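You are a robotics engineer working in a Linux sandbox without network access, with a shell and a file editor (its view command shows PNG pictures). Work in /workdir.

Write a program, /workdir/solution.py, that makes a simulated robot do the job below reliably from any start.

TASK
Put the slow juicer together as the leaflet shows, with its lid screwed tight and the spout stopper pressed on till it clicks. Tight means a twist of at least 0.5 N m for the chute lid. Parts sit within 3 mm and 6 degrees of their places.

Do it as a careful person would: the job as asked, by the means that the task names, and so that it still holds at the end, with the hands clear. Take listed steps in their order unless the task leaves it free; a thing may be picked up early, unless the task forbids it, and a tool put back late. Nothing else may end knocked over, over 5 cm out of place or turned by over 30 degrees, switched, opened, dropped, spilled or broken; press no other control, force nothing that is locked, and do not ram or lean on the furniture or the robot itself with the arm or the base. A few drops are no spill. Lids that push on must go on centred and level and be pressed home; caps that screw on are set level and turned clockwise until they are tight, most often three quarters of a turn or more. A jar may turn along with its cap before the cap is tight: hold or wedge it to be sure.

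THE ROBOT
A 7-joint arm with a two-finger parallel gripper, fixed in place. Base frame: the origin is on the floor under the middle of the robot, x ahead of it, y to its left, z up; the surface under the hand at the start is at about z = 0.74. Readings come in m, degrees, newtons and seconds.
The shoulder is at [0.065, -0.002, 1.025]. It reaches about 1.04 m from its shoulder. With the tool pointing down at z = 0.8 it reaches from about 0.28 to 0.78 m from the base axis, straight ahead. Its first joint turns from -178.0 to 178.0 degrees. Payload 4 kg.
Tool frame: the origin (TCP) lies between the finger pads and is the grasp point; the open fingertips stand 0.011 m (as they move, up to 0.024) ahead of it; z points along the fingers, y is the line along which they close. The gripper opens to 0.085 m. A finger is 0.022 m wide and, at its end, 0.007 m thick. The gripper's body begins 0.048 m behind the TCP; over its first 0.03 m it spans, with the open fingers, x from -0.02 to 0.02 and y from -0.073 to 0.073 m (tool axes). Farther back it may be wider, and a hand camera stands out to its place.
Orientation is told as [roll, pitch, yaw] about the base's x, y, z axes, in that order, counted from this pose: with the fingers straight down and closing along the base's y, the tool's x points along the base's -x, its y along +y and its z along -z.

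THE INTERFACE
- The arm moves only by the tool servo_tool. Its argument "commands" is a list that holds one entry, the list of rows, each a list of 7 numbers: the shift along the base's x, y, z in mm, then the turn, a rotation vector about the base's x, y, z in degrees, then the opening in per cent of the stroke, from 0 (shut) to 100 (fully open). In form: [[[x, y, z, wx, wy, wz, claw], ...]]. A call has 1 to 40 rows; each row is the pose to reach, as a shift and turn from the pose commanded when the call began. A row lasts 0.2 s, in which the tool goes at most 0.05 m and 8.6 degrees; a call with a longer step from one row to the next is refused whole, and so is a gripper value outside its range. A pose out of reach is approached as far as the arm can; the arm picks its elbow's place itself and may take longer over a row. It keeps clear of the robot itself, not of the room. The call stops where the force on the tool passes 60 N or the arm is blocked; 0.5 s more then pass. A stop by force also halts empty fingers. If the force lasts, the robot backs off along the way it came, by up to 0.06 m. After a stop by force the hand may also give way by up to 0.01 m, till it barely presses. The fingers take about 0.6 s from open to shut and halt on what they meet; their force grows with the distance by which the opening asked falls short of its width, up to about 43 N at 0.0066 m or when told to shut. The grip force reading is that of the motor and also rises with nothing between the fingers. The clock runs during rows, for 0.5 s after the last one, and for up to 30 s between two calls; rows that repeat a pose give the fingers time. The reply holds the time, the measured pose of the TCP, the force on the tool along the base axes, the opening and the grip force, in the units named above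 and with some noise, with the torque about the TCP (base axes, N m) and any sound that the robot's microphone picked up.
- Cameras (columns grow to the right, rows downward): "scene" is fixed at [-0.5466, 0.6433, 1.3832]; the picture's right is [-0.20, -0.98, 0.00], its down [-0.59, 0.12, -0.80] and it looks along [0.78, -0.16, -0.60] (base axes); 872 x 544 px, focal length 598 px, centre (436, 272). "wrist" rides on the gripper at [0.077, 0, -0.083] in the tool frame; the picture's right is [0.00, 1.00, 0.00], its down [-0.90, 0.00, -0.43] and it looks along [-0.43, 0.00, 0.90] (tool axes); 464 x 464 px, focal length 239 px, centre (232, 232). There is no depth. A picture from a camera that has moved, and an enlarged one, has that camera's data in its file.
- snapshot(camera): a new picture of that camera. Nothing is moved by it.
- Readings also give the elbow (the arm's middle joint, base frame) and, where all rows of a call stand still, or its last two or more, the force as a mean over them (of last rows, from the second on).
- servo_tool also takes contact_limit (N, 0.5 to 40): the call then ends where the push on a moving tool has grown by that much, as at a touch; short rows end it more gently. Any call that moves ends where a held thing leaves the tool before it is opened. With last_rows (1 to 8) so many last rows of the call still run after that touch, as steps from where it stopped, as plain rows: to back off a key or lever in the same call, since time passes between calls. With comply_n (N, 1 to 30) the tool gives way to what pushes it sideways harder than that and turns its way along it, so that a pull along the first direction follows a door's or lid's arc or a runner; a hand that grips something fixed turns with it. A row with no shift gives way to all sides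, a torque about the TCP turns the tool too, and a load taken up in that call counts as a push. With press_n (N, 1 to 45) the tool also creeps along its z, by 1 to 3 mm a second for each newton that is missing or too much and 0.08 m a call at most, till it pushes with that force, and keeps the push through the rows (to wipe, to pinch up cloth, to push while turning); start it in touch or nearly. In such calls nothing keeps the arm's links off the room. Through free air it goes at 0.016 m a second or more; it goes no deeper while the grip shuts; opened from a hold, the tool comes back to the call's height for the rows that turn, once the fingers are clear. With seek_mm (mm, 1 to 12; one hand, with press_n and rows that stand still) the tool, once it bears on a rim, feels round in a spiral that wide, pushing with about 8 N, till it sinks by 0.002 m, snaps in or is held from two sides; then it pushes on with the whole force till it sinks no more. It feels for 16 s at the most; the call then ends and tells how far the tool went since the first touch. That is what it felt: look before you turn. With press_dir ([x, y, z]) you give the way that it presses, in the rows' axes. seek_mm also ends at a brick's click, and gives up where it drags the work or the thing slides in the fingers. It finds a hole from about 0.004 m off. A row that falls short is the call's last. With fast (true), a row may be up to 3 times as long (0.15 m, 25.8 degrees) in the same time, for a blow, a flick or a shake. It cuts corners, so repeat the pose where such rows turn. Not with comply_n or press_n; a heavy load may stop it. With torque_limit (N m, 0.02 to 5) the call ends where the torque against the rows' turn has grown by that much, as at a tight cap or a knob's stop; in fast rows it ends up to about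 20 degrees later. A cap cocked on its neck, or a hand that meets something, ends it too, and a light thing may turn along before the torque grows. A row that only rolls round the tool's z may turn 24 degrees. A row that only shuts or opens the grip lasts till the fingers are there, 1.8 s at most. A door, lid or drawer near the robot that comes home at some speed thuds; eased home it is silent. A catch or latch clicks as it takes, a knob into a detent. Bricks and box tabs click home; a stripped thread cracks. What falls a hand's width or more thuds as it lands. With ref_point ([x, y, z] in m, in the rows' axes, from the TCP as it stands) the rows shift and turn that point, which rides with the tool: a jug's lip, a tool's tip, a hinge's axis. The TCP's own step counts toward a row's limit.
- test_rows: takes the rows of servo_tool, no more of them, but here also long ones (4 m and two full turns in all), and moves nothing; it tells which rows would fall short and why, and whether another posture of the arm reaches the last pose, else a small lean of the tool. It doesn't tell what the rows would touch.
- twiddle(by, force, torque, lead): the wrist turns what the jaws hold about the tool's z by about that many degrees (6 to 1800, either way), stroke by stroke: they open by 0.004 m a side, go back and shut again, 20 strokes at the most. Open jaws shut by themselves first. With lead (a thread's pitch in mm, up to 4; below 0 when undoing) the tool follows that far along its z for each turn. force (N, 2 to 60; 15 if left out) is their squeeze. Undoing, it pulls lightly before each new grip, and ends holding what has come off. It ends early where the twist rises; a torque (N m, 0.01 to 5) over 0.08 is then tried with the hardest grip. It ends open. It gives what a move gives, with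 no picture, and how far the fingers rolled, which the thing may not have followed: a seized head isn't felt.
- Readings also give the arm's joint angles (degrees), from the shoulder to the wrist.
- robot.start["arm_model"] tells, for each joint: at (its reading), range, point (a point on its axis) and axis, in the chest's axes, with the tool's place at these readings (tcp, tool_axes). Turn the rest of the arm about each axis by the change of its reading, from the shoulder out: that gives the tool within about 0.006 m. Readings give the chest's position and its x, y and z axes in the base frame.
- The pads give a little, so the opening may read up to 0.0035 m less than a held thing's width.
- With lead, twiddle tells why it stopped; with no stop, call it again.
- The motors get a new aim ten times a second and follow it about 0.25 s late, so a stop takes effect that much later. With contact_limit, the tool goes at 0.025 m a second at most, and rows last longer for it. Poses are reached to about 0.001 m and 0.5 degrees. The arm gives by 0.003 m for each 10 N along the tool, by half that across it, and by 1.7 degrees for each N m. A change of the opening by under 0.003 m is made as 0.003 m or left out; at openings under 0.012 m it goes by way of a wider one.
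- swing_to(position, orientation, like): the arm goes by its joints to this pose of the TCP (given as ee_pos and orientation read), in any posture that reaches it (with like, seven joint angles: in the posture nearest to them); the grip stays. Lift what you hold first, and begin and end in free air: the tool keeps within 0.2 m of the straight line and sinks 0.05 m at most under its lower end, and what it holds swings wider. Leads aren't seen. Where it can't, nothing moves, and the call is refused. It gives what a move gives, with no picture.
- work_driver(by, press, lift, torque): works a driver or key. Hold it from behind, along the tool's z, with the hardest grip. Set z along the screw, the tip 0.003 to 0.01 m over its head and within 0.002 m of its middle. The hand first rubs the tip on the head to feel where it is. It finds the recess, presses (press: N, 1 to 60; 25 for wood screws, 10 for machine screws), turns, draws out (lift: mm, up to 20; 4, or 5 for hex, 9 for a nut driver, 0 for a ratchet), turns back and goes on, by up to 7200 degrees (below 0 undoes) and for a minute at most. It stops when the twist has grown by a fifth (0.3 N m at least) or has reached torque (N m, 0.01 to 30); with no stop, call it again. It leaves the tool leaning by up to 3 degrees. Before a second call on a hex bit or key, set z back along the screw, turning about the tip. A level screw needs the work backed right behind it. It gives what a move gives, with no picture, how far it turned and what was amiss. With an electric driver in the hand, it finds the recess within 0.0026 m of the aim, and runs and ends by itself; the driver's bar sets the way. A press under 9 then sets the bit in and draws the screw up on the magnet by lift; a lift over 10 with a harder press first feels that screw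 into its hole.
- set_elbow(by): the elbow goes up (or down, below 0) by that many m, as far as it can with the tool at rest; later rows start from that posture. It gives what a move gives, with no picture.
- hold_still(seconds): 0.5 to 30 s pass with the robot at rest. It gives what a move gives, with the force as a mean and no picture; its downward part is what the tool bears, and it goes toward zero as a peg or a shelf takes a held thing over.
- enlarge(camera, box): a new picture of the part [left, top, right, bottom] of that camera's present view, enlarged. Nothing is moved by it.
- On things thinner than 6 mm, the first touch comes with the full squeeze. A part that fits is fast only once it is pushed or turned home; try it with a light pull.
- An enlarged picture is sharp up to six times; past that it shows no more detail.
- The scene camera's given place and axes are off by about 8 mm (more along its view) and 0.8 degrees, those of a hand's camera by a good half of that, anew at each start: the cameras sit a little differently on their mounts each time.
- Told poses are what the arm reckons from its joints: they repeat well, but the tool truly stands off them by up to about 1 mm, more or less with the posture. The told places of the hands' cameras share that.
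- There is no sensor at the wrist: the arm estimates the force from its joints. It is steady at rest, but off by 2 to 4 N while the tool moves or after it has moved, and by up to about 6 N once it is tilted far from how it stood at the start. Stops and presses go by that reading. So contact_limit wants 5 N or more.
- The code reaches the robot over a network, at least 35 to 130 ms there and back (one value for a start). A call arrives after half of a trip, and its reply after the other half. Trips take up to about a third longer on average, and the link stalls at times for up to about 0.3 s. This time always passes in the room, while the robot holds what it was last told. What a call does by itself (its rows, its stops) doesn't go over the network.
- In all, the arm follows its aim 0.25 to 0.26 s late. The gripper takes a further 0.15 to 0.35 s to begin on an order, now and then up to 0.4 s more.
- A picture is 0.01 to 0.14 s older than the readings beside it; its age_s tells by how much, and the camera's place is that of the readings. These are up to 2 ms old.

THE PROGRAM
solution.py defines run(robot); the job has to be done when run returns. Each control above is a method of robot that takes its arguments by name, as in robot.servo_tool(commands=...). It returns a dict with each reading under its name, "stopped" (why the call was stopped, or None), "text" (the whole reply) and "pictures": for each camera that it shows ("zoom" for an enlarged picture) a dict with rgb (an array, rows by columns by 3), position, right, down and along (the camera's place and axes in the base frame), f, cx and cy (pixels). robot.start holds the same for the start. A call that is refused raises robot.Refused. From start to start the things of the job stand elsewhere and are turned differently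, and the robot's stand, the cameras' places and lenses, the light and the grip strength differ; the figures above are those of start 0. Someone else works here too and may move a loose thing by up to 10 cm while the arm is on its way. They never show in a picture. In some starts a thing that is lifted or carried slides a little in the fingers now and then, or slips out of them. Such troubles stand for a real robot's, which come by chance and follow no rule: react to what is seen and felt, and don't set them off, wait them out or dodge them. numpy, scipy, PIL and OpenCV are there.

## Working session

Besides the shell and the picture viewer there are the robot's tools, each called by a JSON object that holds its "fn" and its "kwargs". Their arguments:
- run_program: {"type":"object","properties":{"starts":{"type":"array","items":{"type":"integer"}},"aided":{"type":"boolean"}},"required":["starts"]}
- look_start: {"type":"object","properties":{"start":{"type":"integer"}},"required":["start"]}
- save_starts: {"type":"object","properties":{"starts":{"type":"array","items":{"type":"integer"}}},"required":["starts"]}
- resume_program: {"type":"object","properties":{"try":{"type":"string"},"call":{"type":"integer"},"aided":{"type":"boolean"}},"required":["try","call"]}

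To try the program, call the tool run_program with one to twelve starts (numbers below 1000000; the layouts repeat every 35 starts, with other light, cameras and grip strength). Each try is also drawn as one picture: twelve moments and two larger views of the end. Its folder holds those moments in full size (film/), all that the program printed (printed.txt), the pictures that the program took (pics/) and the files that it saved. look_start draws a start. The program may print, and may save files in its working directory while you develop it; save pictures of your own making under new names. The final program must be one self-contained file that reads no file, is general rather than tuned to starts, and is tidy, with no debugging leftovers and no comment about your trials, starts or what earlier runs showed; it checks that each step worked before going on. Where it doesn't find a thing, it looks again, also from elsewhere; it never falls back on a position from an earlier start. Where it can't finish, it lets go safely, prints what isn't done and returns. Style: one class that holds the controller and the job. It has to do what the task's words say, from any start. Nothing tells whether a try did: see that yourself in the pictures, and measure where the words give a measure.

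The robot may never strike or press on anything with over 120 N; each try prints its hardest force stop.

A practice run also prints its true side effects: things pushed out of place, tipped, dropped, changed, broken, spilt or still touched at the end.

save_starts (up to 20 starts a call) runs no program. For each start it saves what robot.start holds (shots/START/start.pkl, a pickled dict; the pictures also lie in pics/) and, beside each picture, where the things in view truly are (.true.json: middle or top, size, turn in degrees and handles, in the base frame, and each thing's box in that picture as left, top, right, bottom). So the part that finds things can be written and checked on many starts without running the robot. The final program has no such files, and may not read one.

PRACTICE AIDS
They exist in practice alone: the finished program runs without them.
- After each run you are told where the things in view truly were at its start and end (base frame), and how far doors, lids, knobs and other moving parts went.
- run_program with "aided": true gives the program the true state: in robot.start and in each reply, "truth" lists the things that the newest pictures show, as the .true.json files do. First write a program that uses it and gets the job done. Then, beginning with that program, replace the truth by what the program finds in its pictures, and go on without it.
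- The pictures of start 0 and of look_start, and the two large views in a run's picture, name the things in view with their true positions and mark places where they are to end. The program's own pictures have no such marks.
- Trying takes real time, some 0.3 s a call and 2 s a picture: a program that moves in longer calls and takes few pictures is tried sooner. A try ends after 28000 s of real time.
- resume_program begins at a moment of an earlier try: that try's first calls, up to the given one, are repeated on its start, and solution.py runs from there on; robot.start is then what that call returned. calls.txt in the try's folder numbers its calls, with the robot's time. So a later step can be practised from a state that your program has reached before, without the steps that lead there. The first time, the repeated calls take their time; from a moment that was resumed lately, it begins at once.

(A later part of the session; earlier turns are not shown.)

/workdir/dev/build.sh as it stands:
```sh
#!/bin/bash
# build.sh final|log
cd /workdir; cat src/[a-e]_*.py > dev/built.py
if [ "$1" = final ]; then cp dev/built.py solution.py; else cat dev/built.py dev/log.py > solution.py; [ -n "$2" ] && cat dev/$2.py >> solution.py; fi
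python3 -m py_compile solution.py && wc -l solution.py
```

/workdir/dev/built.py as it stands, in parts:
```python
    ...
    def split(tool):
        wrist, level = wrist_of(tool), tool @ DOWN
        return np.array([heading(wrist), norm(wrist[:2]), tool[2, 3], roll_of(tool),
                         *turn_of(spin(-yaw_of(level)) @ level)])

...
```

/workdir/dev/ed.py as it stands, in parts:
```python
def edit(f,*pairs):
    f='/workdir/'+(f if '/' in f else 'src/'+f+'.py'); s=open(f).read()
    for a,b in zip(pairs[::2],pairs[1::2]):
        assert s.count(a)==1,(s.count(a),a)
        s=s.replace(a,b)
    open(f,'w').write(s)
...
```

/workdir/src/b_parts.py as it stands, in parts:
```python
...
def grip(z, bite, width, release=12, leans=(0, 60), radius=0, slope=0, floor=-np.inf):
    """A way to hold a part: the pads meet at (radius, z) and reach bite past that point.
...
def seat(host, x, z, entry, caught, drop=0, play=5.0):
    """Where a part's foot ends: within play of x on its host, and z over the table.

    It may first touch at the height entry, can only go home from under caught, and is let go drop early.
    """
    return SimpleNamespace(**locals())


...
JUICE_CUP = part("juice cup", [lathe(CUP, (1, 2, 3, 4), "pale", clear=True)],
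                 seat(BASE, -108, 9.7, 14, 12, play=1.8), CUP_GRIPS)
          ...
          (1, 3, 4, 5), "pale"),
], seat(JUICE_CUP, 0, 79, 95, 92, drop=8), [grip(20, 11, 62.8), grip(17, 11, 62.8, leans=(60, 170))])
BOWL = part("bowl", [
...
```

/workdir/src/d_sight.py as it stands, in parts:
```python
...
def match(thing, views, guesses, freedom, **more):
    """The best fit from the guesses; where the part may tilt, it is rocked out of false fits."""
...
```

```bash
cd /workdir; cat dev/log.py; cat dev/sum.sh; cat dev/x4.py; cat dev/ed.py; ls dev
```

```text
# ======== development logging
import pickle, time, traceback
np.set_printoptions(precision=1, suppress=True, linewidth=200)
TN={'base':'juicer base','bowl':'juicer bowl','auger':'pressing auger','hopper':'feed hopper','pusher':'fruit pusher'}
LOG=SimpleNamespace(truth={},clock=0,shots=[],job=None,fits=[],last=None)
class Spy:
    def __init__(s,r): 
        s.r=r; s.start=r.start; s.Refused=r.Refused; s.note(r.start); LOG.calls=0
        if 'wrist' not in (r.start.get('pictures') or {}) or 'ee_pos' not in r.start: s.start={**s.hold_still(seconds=.5),'pictures':{**s.snapshot(camera='wrist')['pictures'],**s.snapshot(camera='scene')['pictures']}}
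    def note(s,r):
        for t in r.get('truth') or []:
            o=LOG.truth.get(t['name']); j=LOG.job
            if o and j and norm(np.subtract(o['centre'],t['centre']))>.005 and TN.get(j.current,j.current)!=t['name']: print('   TRUE MOVE',t['name'],1e3*np.subtract(t['centre'],o['centre']),t['tilt'],t['yaw']-o['yaw'])
            LOG.truth[t['name']]=t
        LOG.clock=r.get('clock',LOG.clock)
        if 'joint angles' in r: LOG.last=r
        if r.get('heard'): print('   heard',r['heard'],LOG.clock)
        if r.get('stopped') and ('asked' not in r['stopped'] or 'pick' in [f.name for f in traceback.extract_stack()]): print('   STOP',r['stopped'],LOG.clock,1e3*np.array(r['ee_pos']),r['joint angles'])
        return r
    def __getattr__(s,n): LOG.calls+=1; return lambda **k: s.note(getattr(s.r,n)(**k))
def err(p,at):
    t=LOG.truth.get(TN.get(p.name,p.name))
    c=apply(at,(0,{'bowl':-7,'base':-2}.get(p.name,0),p.height/2))
    if not t: return f'at {c} t{tilt_of(at):.0f}'
    return f"e{c-1e3*np.array(t['centre'])} t{tilt_of(at):.0f}/{t['tilt']}"+(f" y{wrapped(yaw_of(at)-t['yaw']):.0f}" if p.keyed else '')
_match=match
def match(thing,views,guesses,freedom,**k):
    f=_match(thing,views,guesses,freedom,**k); who=traceback.extract_stack(limit=2)[0].name
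    if who in('calibrated','inspect'): return f
    if who=='best_near': who='inspect'
    at=f.at if who!='measure_load' else LOG.job.tool@f.at
    LOG.fits.append(dict(name=thing.name,at=f.at,who=who,q=f.quality,views=[(v.n,v.tool,v.camera) for v in views],others=[(o.name,a) for o,a in k.get('others',())]))
    print(f'    #{len(LOG.fits)-1} c{LOG.calls} {who} {thing.name} q{f.quality:.2f} s{f.share:.1f}',err(thing,at)); return f
_refine=refine
def refine(thing,views,at,*a,**k):
    f=_refine(thing,views,at,*a,**k); who=traceback.extract_stack(limit=2)[0].name
    if who=='watch_base': print(f'    p{views[0].n} {who} q{f.quality:.2f} s{f.share:.1f}',(f.at-at)[:3,3])
    return f
class Dev(Assembler):
    current=None
    def picture(s,*a):
        v=super().picture(*a); v.n=len(LOG.shots); LOG.shots.append(dict(png=cv2.imencode('.jpg',np.uint8(v.image+.5),[cv2.IMWRITE_JPEG_QUALITY,96])[1],f=v.f,centre=v.centre,tool=v.tool,camera=v.camera,opening=v.opening,truth=dict(LOG.truth),at=dict(s.at),who=[f.name for f in traceback.extract_stack(limit=3)[:2]])); return v
    def plan(s,thing,**k):
        t=time.process_time(); p=super().plan(thing,**k)
        if p: a,b=s.at[thing.name]@p.hold,p.goal@p.hold; print(f'  plan {thing.name} cost {p.cost:.1f} z{p.grip.z} lean {tilt_of(p.hold@DOWN):.0f} tool {tilt_of(a@DOWN):.0f}/{tilt_of(b@DOWN):.0f} roll {roll_of(a):.0f}/{roll_of(b):.0f} seat {p.on_seat} tilt {tilt_of(p.goal):.0f} {time.process_time()-t:.1f}s')
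        else: print('  NO PLAN',thing.name)
        return p
    def lower(s,*a):
        f=super().lower(*a); print(f'  lowered {s.load.thing.name} {f-s.load.thing.seat.z:.1f} F{s.force}'); return f
    def seated(s,thing,**k):
        r=super().seated(thing,**k); off=inv(s.seat_of(thing))@s.at[thing.name]
        if norm(off[:3,3])<80: print('  seated',thing.name,r,apply(off,thing.middle)-thing.middle,f't{tilt_of(off):.1f}',k or '')
        return r
    def travel(s,goal):
        try: super().travel(goal)
        except InterruptedError as e:
            if 'short' in str(e): print('   SHORT',(s.tool-goal)[:3,3],turn_of(s.tool@inv(goal)),LOG.last['joint angles'],'strain %.1f stretch %.0f roll %.0f'%(strain(goal),norm(wrist_of(goal)),roll_of(goal)))
            raise
    def fit(s,thing):
        s.current=thing.name; print(thing.name.upper(),LOG.clock); super().fit(thing)
    def search(s,thing,last):
        print('  SEARCH',thing.name,last,LOG.clock); super().search(thing,last)
    def servo(s,rows,**k):
        r=super().servo(rows,**k); who=traceback.extract_stack(limit=2)[0].name
        if who=='bear_down': B=s.at['bowl']; print('     click',apply(inv(B)@s.tool,(0,0,tip_ahead(0))),'F',s.force@B[:3,:3],[LOG.truth[k]['tilt'] for k in('juicer bowl','spout stopper','juicer base') if k in LOG.truth])
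        if who in('screw_lid','press_seal'): print(f'     {who} z{s.tool[2,3]-740:.1f} roll {roll_of(s.tool):.0f} F{s.force} T{s.twist:.2f}',[LOG.truth[k]['tilt'] for k in('juicer bowl','spout stopper','juicer base') if k in LOG.truth])
        return r
def report():
    T=LOG.truth
    if not T: return
    g=lambda p:T[TN.get(p.name,p.name)]
    def fr(p): t=g(p); return pose((*np.array(t['centre'][:2])*1e3,0),(0,0,t['yaw']))@pose((0,{'base':2,'bowl':7}.get(p.name,0),0))
    o=[];bad=[]
    for p in STEPS:
        t=g(p); d=norm((fr(p)[:3,3]-apply(fr(p.seat.host),(p.seat.x,0,0)))[:2]); z=t['foot_top_z'][0]*1e3-740-p.seat.z
        o.append(f"{p.name.split()[-1][:4]} {d:.1f}/{z:.0f}/{t['tilt']}")
        if np.hypot(d,z)>3.2 or t['tilt']>5: bad.append(p.name)
    print('TRUE',*o,'| BAD' if bad else '| OK',*bad)
def run(robot,job=None):
    LOG.job=j=Dev(Spy(robot))
    try: (job or Dev.run)(j)
    except Exception: print('CRASH',traceback.format_exc())
    finally:
        if LOG.truth: j.robot.snapshot(camera='scene'); j.robot.snapshot(camera='wrist')
        report(); print('END',LOG.clock,len(LOG.shots),'%.0f'%time.process_time()); pickle.dump((LOG.shots,LOG.fits,j.mount),open('log.pkl','wb')); print('\n'*3+' '*3000)
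def restore(j,r,n,done):
    S,F,j.mount=pickle.load(open(f'/workdir/runs/{r}/log.pkl','rb')); j.at=dict(S[F[n]['views'][-1][0]]['at']); j.at[F[n]['name']]=F[n]['at']; j.done=[p.name for p in STEPS[:done]]; j.opening=j.width
    j.told_mount=pickle.load(open('/workdir/dev/told.pkl','rb')) if 0 else j.told_mount
    j.robot.snapshot(camera='wrist')
#!/bin/bash
for d in /workdir/runs/$1; do echo "== $(basename $d)"; grep -E "^(TRUE|END|Stopped|Trying|While|CRASH)| STOP |SEARCH|SHORT|DROP|NO PLAN|TRUE MOVE|heard (thud|crack)|Error|seat False" $d/printed.txt | cut -c1-${2:-230} | uniq -c | sed 's/^ *1 //' | head -${3:-22}; done
_run=run; _servo=Dev.servo
def servo(s,rows,**k):
    who=traceback.extract_stack(limit=2)[0].name
    n=s.load.thing.name if s.load else None
    if n in s.drops:
        if s.drops[n]<len(rows):
            i=max(0,int(s.drops.pop(n))); rows=list(rows); rows=(rows+rows[-1:]*5)[:i+5]; c=100*(s.width+9)/STROKE
            s.read(s.robot.servo_tool(commands=[[[*map(float,r),c*(q>=i)] for q,r in enumerate(rows)][:40]],**k))
            s.read(s.robot.servo_tool(commands=[[[0]*7]*2])); s.robot.hold_still(seconds=2); s.robot.snapshot(camera='scene'); t=LOG.truth.get(TN.get(n,n))
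            print('  DROP',n,'from',s.tool[:3,3],'w',s.width,t and (t['centre'],t['tilt'],apply(inv(s.at['base']),1e3*np.array(t['centre'])))); raise InterruptedError(f'the {n} slipped')
        s.drops[n]-=len(rows)+2.5
    r=Assembler.servo(s,rows,**k)
    if who=='bear_down': B=s.at['bowl']; print('     click',apply(inv(B)@s.tool,(0,0,tip_ahead(0))),'F',s.force@B[:3,:3],[LOG.truth[k]['tilt'] for k in('juicer bowl','spout stopper','juicer base') if k in LOG.truth])
    return r
Dev.servo=servo
def job(j):
    rng=np.random.default_rng(int(abs(j.tool[:3,3]).sum()*1000+j.lens.image.sum())+SEED)
    j.drops={STEPS[i].name:rng.uniform(4,45) for i in rng.choice(POOL,NDROP,replace=False)}; print('DROPS',j.drops)
    j.run()
def run(robot): _run(robot,job)
SEED,NDROP,POOL=1,4,list(range(12))
def edit(f,*pairs):
    f='/workdir/'+(f if '/' in f else 'src/'+f+'.py'); s=open(f).read()
    for a,b in zip(pairs[::2],pairs[1::2]):
        assert s.count(a)==1,(s.count(a),a)
        s=s.replace(a,b)
    open(f,'w').write(s)
def swap(f,start,end,new):
    f='/workdir/'+(f if '/' in f else 'src/'+f+'.py'); s=open(f).read(); a=s.index(start); b=s.index(end,a+1)
    open(f,'w').write(s[:a]+new+s[b:])
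__pycache__
aided.py
arm0.py
build.sh
built.py
click.sh
ed.py
log.py
lv.py
meas.py
mech.py
off.py
press.py
py
q1.py
q2.py
q3.py
q4.py
s1.py
s2.py
s3.py
s4.py
s5.py
s6.py
s7.py
sum.sh
x1.py
x2.py
x3.py
x4.py
x5.py
x6.py
```

```bash
cd /workdir; grep -h "^  seated" runs/03[0-3]_*/printed.txt | grep True | python3 -c "
import sys,re,collections,numpy as np
D=collections.defaultdict(list)
for l in sys.stdin:
    m=re.match(r'\s*seated (.*) True \[(.*)\] t([\d.]+) ?(.*)',l)
    v=[float(x) for x in m[2].split()]
    D[m[1]+('*' if m[4] else '')].append((np.hypot(*v[:2]),v[2],float(m[3])))
for k,v in D.items():
    v=np.array(v); print(k,len(v),'xy',np.sort(v[:,0])[-4:].round(1),'z',v[:,1].min(),v[:,1].max(),'t',np.sort(v[:,2])[-4:])
"; grep -h "^TRUE" runs/03[0-3]_*/printed.txt | cut -c1-260
```

```text
juice cup 28 xy [1.2 1.5 1.6 1.6] z -0.8 1.1 t [0.2 0.2 0.2 0.3]
pulp cup 28 xy [1.1 1.1 1.2 1.4] z -1.0 0.6 t [0.2 0.2 0.2 0.5]
foam sieve 27 xy [1.1 1.2 1.5 3.8] z -1.1 0.4 t [1.3 1.6 1.9 4.9]
bowl 27 xy [1.2 1.2 1.3 1.4] z -0.6 0.7 t [0.4 0.7 0.7 0.9]
spout stopper* 29 xy [1.1 1.8 2.4 3.6] z -0.7 1.8 t [0.4 0.5 0.5 1.7]
spout stopper 25 xy [3.7 4.2 4.3 5.2] z -1.7 0.8 t [0.5 0.5 0.6 1.4]
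shaft seal* 24 xy [0.8 0.8 0.8 0.9] z -1.2 28.4 t [1.6 1.7 1.8 2.9]
shaft seal 23 xy [0.9 0.9 0.9 1. ] z -1.5 0.6 t [0.8 0.8 1.  1.3]
wiper cage 23 xy [1.6 1.6 1.7 2. ] z -0.5 0.5 t [0.2 0.2 0.2 0.4]
strainer basket 23 xy [2.1 2.2 2.5 2.7] z -0.4 0.5 t [0.6 0.6 1.1 1.1]
auger 22 xy [0.9 0.9 1.  1.1] z -1.2 0.7 t [0.7 1.1 1.2 1.2]
chute lid* 22 xy [0.6 0.7 0.7 0.9] z 4.0 4.9 t [0.3 0.3 0.3 0.3]
chute lid 22 xy [0.9 0.9 1.  1.1] z -1.5 0.2 t [0.2 0.2 0.2 0.3]
hopper 22 xy [0.8 0.8 0.9 0.9] z -1.0 0.5 t [0.8 1.  1.  1.3]
pusher 20 xy [0.7 0.7 0.9 0.9] z -1.3 1.1 t [1. 1. 1. 1.]
TRUE cup 2.1/0/0 cup 0.4/0/0 siev 2.2/0/0 bowl 31.2/-47/40 stop 10.5/-27/40 seal 315.1/-116/0 cage 406.9/-116/0 bask 258.7/-116/0 auge 329.0/-128/0 lid 332.2/-176/0 hopp 644.0/-242/0 push 701.7/-202/0 | BAD bowl spout stopper shaft seal wiper cage strainer bas
TRUE cup 0.4/0/0 cup 0.9/0/0 siev 1.4/0/0 bowl 0.9/0/0 stop 0.8/0/0 seal 0.6/0/0 cage 1.6/0/0 bask 0.6/0/0 auge 1.4/0/0 lid 0.7/0/0 hopp 1.4/0/0 push 1.0/0/1 | OK
TRUE cup 0.3/0/0 cup 1.8/0/0 siev 1.0/0/0 bowl 1.0/0/0 stop 1.2/0/0 seal 1.0/0/0 cage 2.3/0/0 bask 2.3/0/0 auge 0.9/0/0 lid 1.5/0/0 hopp 1.4/0/0 push 1.4/0/1 | OK
TRUE cup 0.6/0/0 cup 1.7/0/0 siev 1.0/0/0 bowl 1.0/0/0 stop 1.5/0/0 seal 0.9/0/0 cage 0.5/0/0 bask 1.8/0/0 auge 0.6/0/0 lid 1.3/0/0 hopp 1.0/0/0 push 1.4/-1/1 | OK
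TRUE cup 1.5/0/0 cup 1.7/0/0 siev 0.0/0/0 bowl 0.9/0/0 stop 1.3/0/0 seal 1.1/0/0 cage 1.6/0/0 bask 0.6/0/0 auge 1.0/0/0 lid 0.9/0/0 hopp 1.0/0/0 push 429.5/-202/0 | BAD pusher
TRUE cup 2.2/0/0 cup 2.2/0/0 siev 0.0/0/0 bowl 1.4/0/0 stop 1.2/0/0 seal 0.9/0/0 cage 1.5/0/0 bask 1.6/0/0 auge 0.4/0/0 lid 0.9/0/0 hopp 0.0/0/0 push 0.0/0/1 | OK
TRUE cup 1.5/0/0 cup 16.7/-15/86 siev 2.2/0/0 bowl 237.2/-170/28 stop 312.6/-71/90 seal 327.7/-116/0 cage 477.7/-116/0 bask 281.6/-116/0 auge 378.6/-128/0 lid 412.4/-176/0 hopp 521.0/-242/0 push 695.5/-202/0 | BAD pulp cup bowl spout stopper shaft seal wiper c
TRUE cup 1.3/0/0 cup 1.1/0/0 siev 1.4/0/0 bowl 0.9/0/0 stop 1.3/0/0 seal 1.2/0/0 cage 1.3/0/0 bask 2.1/0/0 auge 350.6/-128/0 lid 262.0/-176/0 hopp 483.7/-242/0 push 628.4/-202/0 | BAD auger chute lid hopper pusher
TRUE cup 2.7/0/0 cup 1.1/0/0 siev 1.0/0/0 bowl 0.9/0/0 stop 1.5/0/0 seal 1.2/0/0 cage 0.7/0/0 bask 1.9/0/0 auge 1.6/0/0 lid 1.1/0/0 hopp 1.0/0/0 push 1.0/0/1 | OK
TRUE cup 0.7/0/0 cup 2.2/0/0 siev 1.0/0/0 bowl 0.9/0/0 stop 0.7/0/0 seal 0.7/0/0 cage 0.3/0/0 bask 0.7/0/0 auge 1.0/0/0 lid 1.2/0/0 hopp 1.0/0/0 push 0.0/0/0 | OK
TRUE cup 1.5/0/0 cup 0.5/0/0 siev 1.0/0/0 bowl 1.1/0/0 stop 1.2/0/0 seal 0.4/0/0 cage 0.6/0/0 bask 0.4/0/0 auge 1.0/0/0 lid 0.9/0/0 hopp 1.0/0/0 push 0.0/0/0 | OK
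TRUE cup 0.7/0/0 cup 1.2/0/0 siev 1.4/0/0 bowl 2.2/0/0 stop 1.3/0/0 seal 0.8/0/0 cage 1.2/0/0 bask 2.3/0/0 auge 1.6/0/0 lid 1.1/0/0 hopp 0.0/0/0 push 0.0/0/1 | OK
TRUE cup 0.3/0/0 cup 1.2/0/0 siev 1.0/0/0 bowl 0.6/0/0 stop 1.9/0/0 seal 1.5/0/0 cage 3.0/0/0 bask 2.3/0/0 auge 0.9/0/0 lid 2.1/0/0 hopp 0.0/0/0 push 111.4/-220/84 | BAD pusher
TRUE cup 2.4/0/0 cup 0.8/0/0 siev 2.8/0/1 bowl 0.9/0/0 stop 1.3/0/0 seal 1.1/0/0 cage 0.5/0/0 bask 2.1/0/0 auge 1.7/0/0 lid 0.5/0/0 hopp 0.0/0/0 push 0.0/0/1 | OK
TRUE cup 0.8/0/0 cup 0.5/0/0 siev 1.0/0/0 bowl 0.9/0/0 stop 1.3/0/0 seal 0.5/0/0 cage 0.3/0/0 bask 1.1/0/0 auge 0.6/0/0 lid 1.4/0/0 hopp 0.0/0/0 push 1.0/0/1 | OK
TRUE cup 0.8/0/0 cup 1.2/0/0 siev 0.0/0/0 bowl 1.4/0/0 stop 1.5/0/0 seal 0.7/0/0 cage 1.9/0/0 bask 2.2/0/0 auge 0.4/0/0 lid 1.7/0/0 hopp 1.0/0/0 push 1.0/0/1 | OK
TRUE cup 1.3/0/0 cup 0.2/0/0 siev 1.0/0/0 bowl 0.9/0/0 stop 1.3/0/0 seal 1.2/0/0 cage 2.6/0/0 bask 1.9/0/0 auge 0.5/0/0 lid 0.6/0/0 hopp 1.0/0/0 push 0.0/0/0 | OK
TRUE cup 89.9/-12/89 cup 421.4/-6/0 siev 429.3/-75/0 bowl 371.9/-111/0 stop 174.9/-145/0 seal 387.8/-116/0 cage 713.6/-116/0 bask 210.4/-116/0 auge 301.7/-128/0 lid 584.6/-176/0 hopp 528.3/-242/0 push 657.5/-202/0 | BAD juice cup pulp cup foam sieve bowl spout
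TRUE cup 254.7/-18/89 cup 540.8/-6/0 siev 338.7/-75/0 bowl 350.4/-111/0 stop 175.3/-145/0 seal 368.6/-116/0 cage 745.5/-116/0 bask 292.1/-116/0 auge 395.1/-128/0 lid 605.1/-176/0 hopp 519.9/-242/0 push 689.5/-202/0 | BAD juice cup pulp cup foam sieve bowl spou
TRUE cup 0.7/0/0 cup 1.9/0/0 siev 1.0/0/0 bowl 0.9/0/0 stop 0.7/0/0 seal 0.7/0/0 cage 0.9/0/0 bask 1.7/0/0 auge 1.0/0/0 lid 1.4/0/0 hopp 0.0/0/0 push 0.0/0/1 | OK
TRUE cup 216.8/-25/90 cup 457.2/-764/89 siev 282.2/-75/0 bowl 279.6/-111/0 stop 170.1/-145/0 seal 323.5/-116/0 cage 714.3/-116/0 bask 135.1/-147/70 auge 405.9/-128/0 lid 460.2/-182/9 hopp 389.3/-242/0 push 641.0/-202/0 | BAD juice cup pulp cup foam sieve bowl 
TRUE cup 231.9/-8/52 cup 447.2/-6/0 siev 116.2/-75/0 bowl 333.3/-111/0 stop 175.3/-145/0 seal 332.5/-116/0 cage 695.5/-116/0 bask 193.8/-121/13 auge 301.2/-128/0 lid 606.6/-228/118 hopp 552.8/-242/0 push 620.7/-202/0 | BAD juice cup pulp cup foam sieve bowl sp
TRUE cup 383.9/-21/78 cup 367.7/-6/0 siev 215.6/-75/0 bowl 218.5/-115/10 stop 201.3/-149/90 seal 255.7/-116/180 cage 607.7/-116/0 bask 150.8/-151/70 auge 360.4/-128/0 lid 520.7/-176/0 hopp 543.8/-276/65 push 640.9/-202/0 | BAD juice cup pulp cup foam sieve bow
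TRUE cup 279.9/-5/53 cup 150.8/-22/89 siev 118.1/-75/0 bowl 147.3/-169/98 stop 189.2/-145/0 seal 364.4/-116/0 cage 614.1/-124/170 bask 364.7/-147/70 auge 342.4/-148/129 lid 321.5/-179/10 hopp 454.9/-242/0 push 565.2/-211/84 | BAD juice cup pulp cup foam sieve 
TRUE cup 447.7/-20/89 cup 433.6/-6/0 siev 224.0/-75/0 bowl 228.0/-127/13 stop 245.6/-145/0 seal 377.1/-116/0 cage 270.5/-141/90 bask 201.8/-116/0 auge 280.4/-128/0 lid 429.8/-176/0 hopp 558.9/-242/0 push 668.4/-202/0 | BAD juice cup pulp cup foam sieve bowl sp
TRUE cup 432.3/-14/89 cup 292.4/-6/0 siev 376.7/-79/180 bowl 169.8/-116/7 stop 216.1/-145/0 seal 125.4/-120/0 cage 546.6/-116/0 bask 175.7/-121/173 auge 361.0/-128/0 lid 366.6/-179/9 hopp 519.9/-242/0 push 721.5/-202/0 | BAD juice cup pulp cup foam sieve bowl 
TRUE cup 449.6/-14/89 cup 215.7/-16/89 siev 153.1/-83/27 bowl 320.0/-111/0 stop 169.8/-145/0 seal 156.3/-120/0 cage 736.7/-116/0 bask 292.5/-116/0 auge 661.3/-878/81 lid 505.1/-181/12 hopp 424.0/-273/65 push 678.1/-202/0 | BAD juice cup pulp cup foam sieve bow
TRUE cup 353.6/-6/0 cup 452.5/-6/0 siev 191.8/-75/0 bowl 252.2/-112/1 stop 102.4/-145/90 seal 351.5/-116/0 cage 393.0/-142/90 bask 136.4/-120/0 auge 350.2/-128/0 lid 513.2/-226/118 hopp 496.3/-242/0 push 407.8/-222/84 | BAD juice cup pulp cup foam sieve bowl s
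TRUE cup 1.3/0/0 cup 1.4/0/0 siev 1.4/0/0 bowl 1.0/0/0 stop 1.7/0/0 seal 20.4/0/0 cage 408.3/-116/0 bask 259.3/-116/0 auge 329.4/-128/0 lid 323.1/-176/0 hopp 594.9/-242/0 push 682.3/-202/0 | BAD shaft seal wiper cage strainer basket auger chute lid hopper push
TRUE cup 1.3/0/0 cup 2.0/0/0 siev 1.4/0/0 bowl 0.2/0/0 stop 1.5/0/0 seal 0.8/0/0 cage 1.7/0/0 bask 2.2/0/0 auge 0.8/0/0 lid 0.8/0/0 hopp 1.0/0/0 push 1.0/0/1 | OK
TRUE cup 1.8/0/0 cup 3.0/0/0 siev 446.2/-75/0 bowl 302.5/-111/0 stop 175.4/-145/0 seal 354.9/-116/0 cage 694.6/-116/0 bask 251.4/-116/0 auge 335.7/-128/0 lid 578.0/-176/0 hopp 538.5/-242/0 push 634.7/-202/0 | BAD foam sieve bowl spout stopper shaft seal wiper 
TRUE cup 1.2/0/0 cup 1.2/0/0 siev 4.1/-3/6 bowl 0.4/0/0 stop 1.2/0/0 seal 1.2/0/0 cage 1.5/0/0 bask 2.3/0/0 auge 1.3/0/0 lid 1.5/0/0 hopp 1.0/0/0 push 1.0/0/1 | BAD foam sieve
TRUE cup 462.6/-6/0 cup 450.9/-6/0 siev 191.0/-75/0 bowl 368.1/-111/0 stop 174.5/-145/0 seal 392.3/-116/0 cage 696.4/-116/0 bask 189.8/-116/0 auge 268.9/-128/0 lid 578.2/-176/0 hopp 533.3/-242/0 push 631.5/-202/0 | BAD juice cup pulp cup foam sieve bowl spout 
TRUE cup 0.4/0/0 cup 1.3/0/0 siev 1.0/0/0 bowl 0.4/0/0 stop 0.8/0/0 seal 0.9/28/1 cage 400.1/-116/0 bask 273.6/-116/0 auge 370.8/-128/0 lid 274.9/-176/0 hopp 557.7/-242/0 push 716.1/-202/0 | BAD shaft seal wiper cage strainer basket auger chute lid hopper push
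TRUE cup 0.7/0/0 cup 1.4/0/0 siev 1.0/0/0 bowl 1.0/0/0 stop 1.2/0/0 seal 1.0/0/0 cage 0.1/0/0 bask 1.0/0/0 auge 1.0/0/0 lid 1.5/0/0 hopp 1.4/0/0 push 1.4/-1/1 | OK
TRUE cup 292.8/-6/0 cup 525.1/-6/0 siev 192.4/-75/0 bowl 321.8/-111/0 stop 174.2/-145/0 seal 350.7/-116/0 cage 709.4/-116/0 bask 256.3/-116/0 auge 349.0/-128/0 lid 580.2/-176/0 hopp 524.2/-242/0 push 654.4/-202/0 | BAD juice cup pulp cup foam sieve bowl spout 
TRUE cup 2.1/0/0 cup 2.2/0/0 siev 1.0/0/0 bowl 0.9/0/0 stop 1.3/0/0 seal 1.1/0/0 cage 0.5/0/0 bask 2.1/0/0 auge 1.4/0/0 lid 0.9/0/0 hopp 0.0/0/0 push 0.0/0/0 | OK
TRUE cup 1.1/0/0 cup 0.7/0/0 siev 0.0/0/0 bowl 0.4/0/0 stop 1.3/0/0 seal 0.5/0/0 cage 0.3/0/0 bask 1.1/0/0 auge 0.6/0/0 lid 1.2/0/0 hopp 1.0/0/0 push 0.0/0/0 | OK
TRUE cup 1.2/0/0 cup 1.4/0/0 siev 1.0/0/0 bowl 0.1/0/0 stop 1.3/0/0 seal 1.2/0/0 cage 1.3/0/0 bask 1.9/0/0 auge 0.5/0/0 lid 0.6/0/0 hopp 0.0/0/0 push 0.0/0/0 | OK
TRUE cup 0.8/0/0 cup 0.8/0/0 siev 1.0/0/0 bowl 0.7/0/0 stop 1.3/0/0 seal 1.5/0/0 cage 1.3/0/0 bask 1.8/0/0 auge 1.1/0/0 lid 1.2/0/0 hopp 0.0/0/0 push 0.0/0/0 | OK
```

View /workdir/start0/pics/000_scene.png

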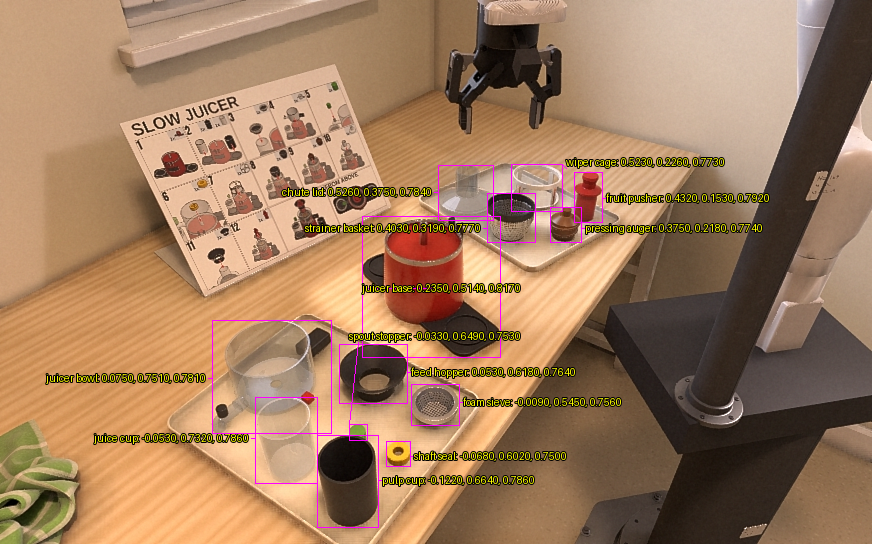

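```bash
cd /workdir; dev/py - <<'E'
from ed import *
edit('b_parts','seat(JUICE_CUP, 0, 79, 95, 92, drop=8), [grip(20, 11, 62.8), grip(17, 11, 62.8, leans=(60, 170))])','seat(JUICE_CUP, 0, 79, 95, 92, drop=8, play=2.8),\n    [grip(20, 11, 62.8), grip(17, 11, 62.8, leans=(60, 170))])')
E
dev/build.sh log
```

```text
1374 solution.py
```

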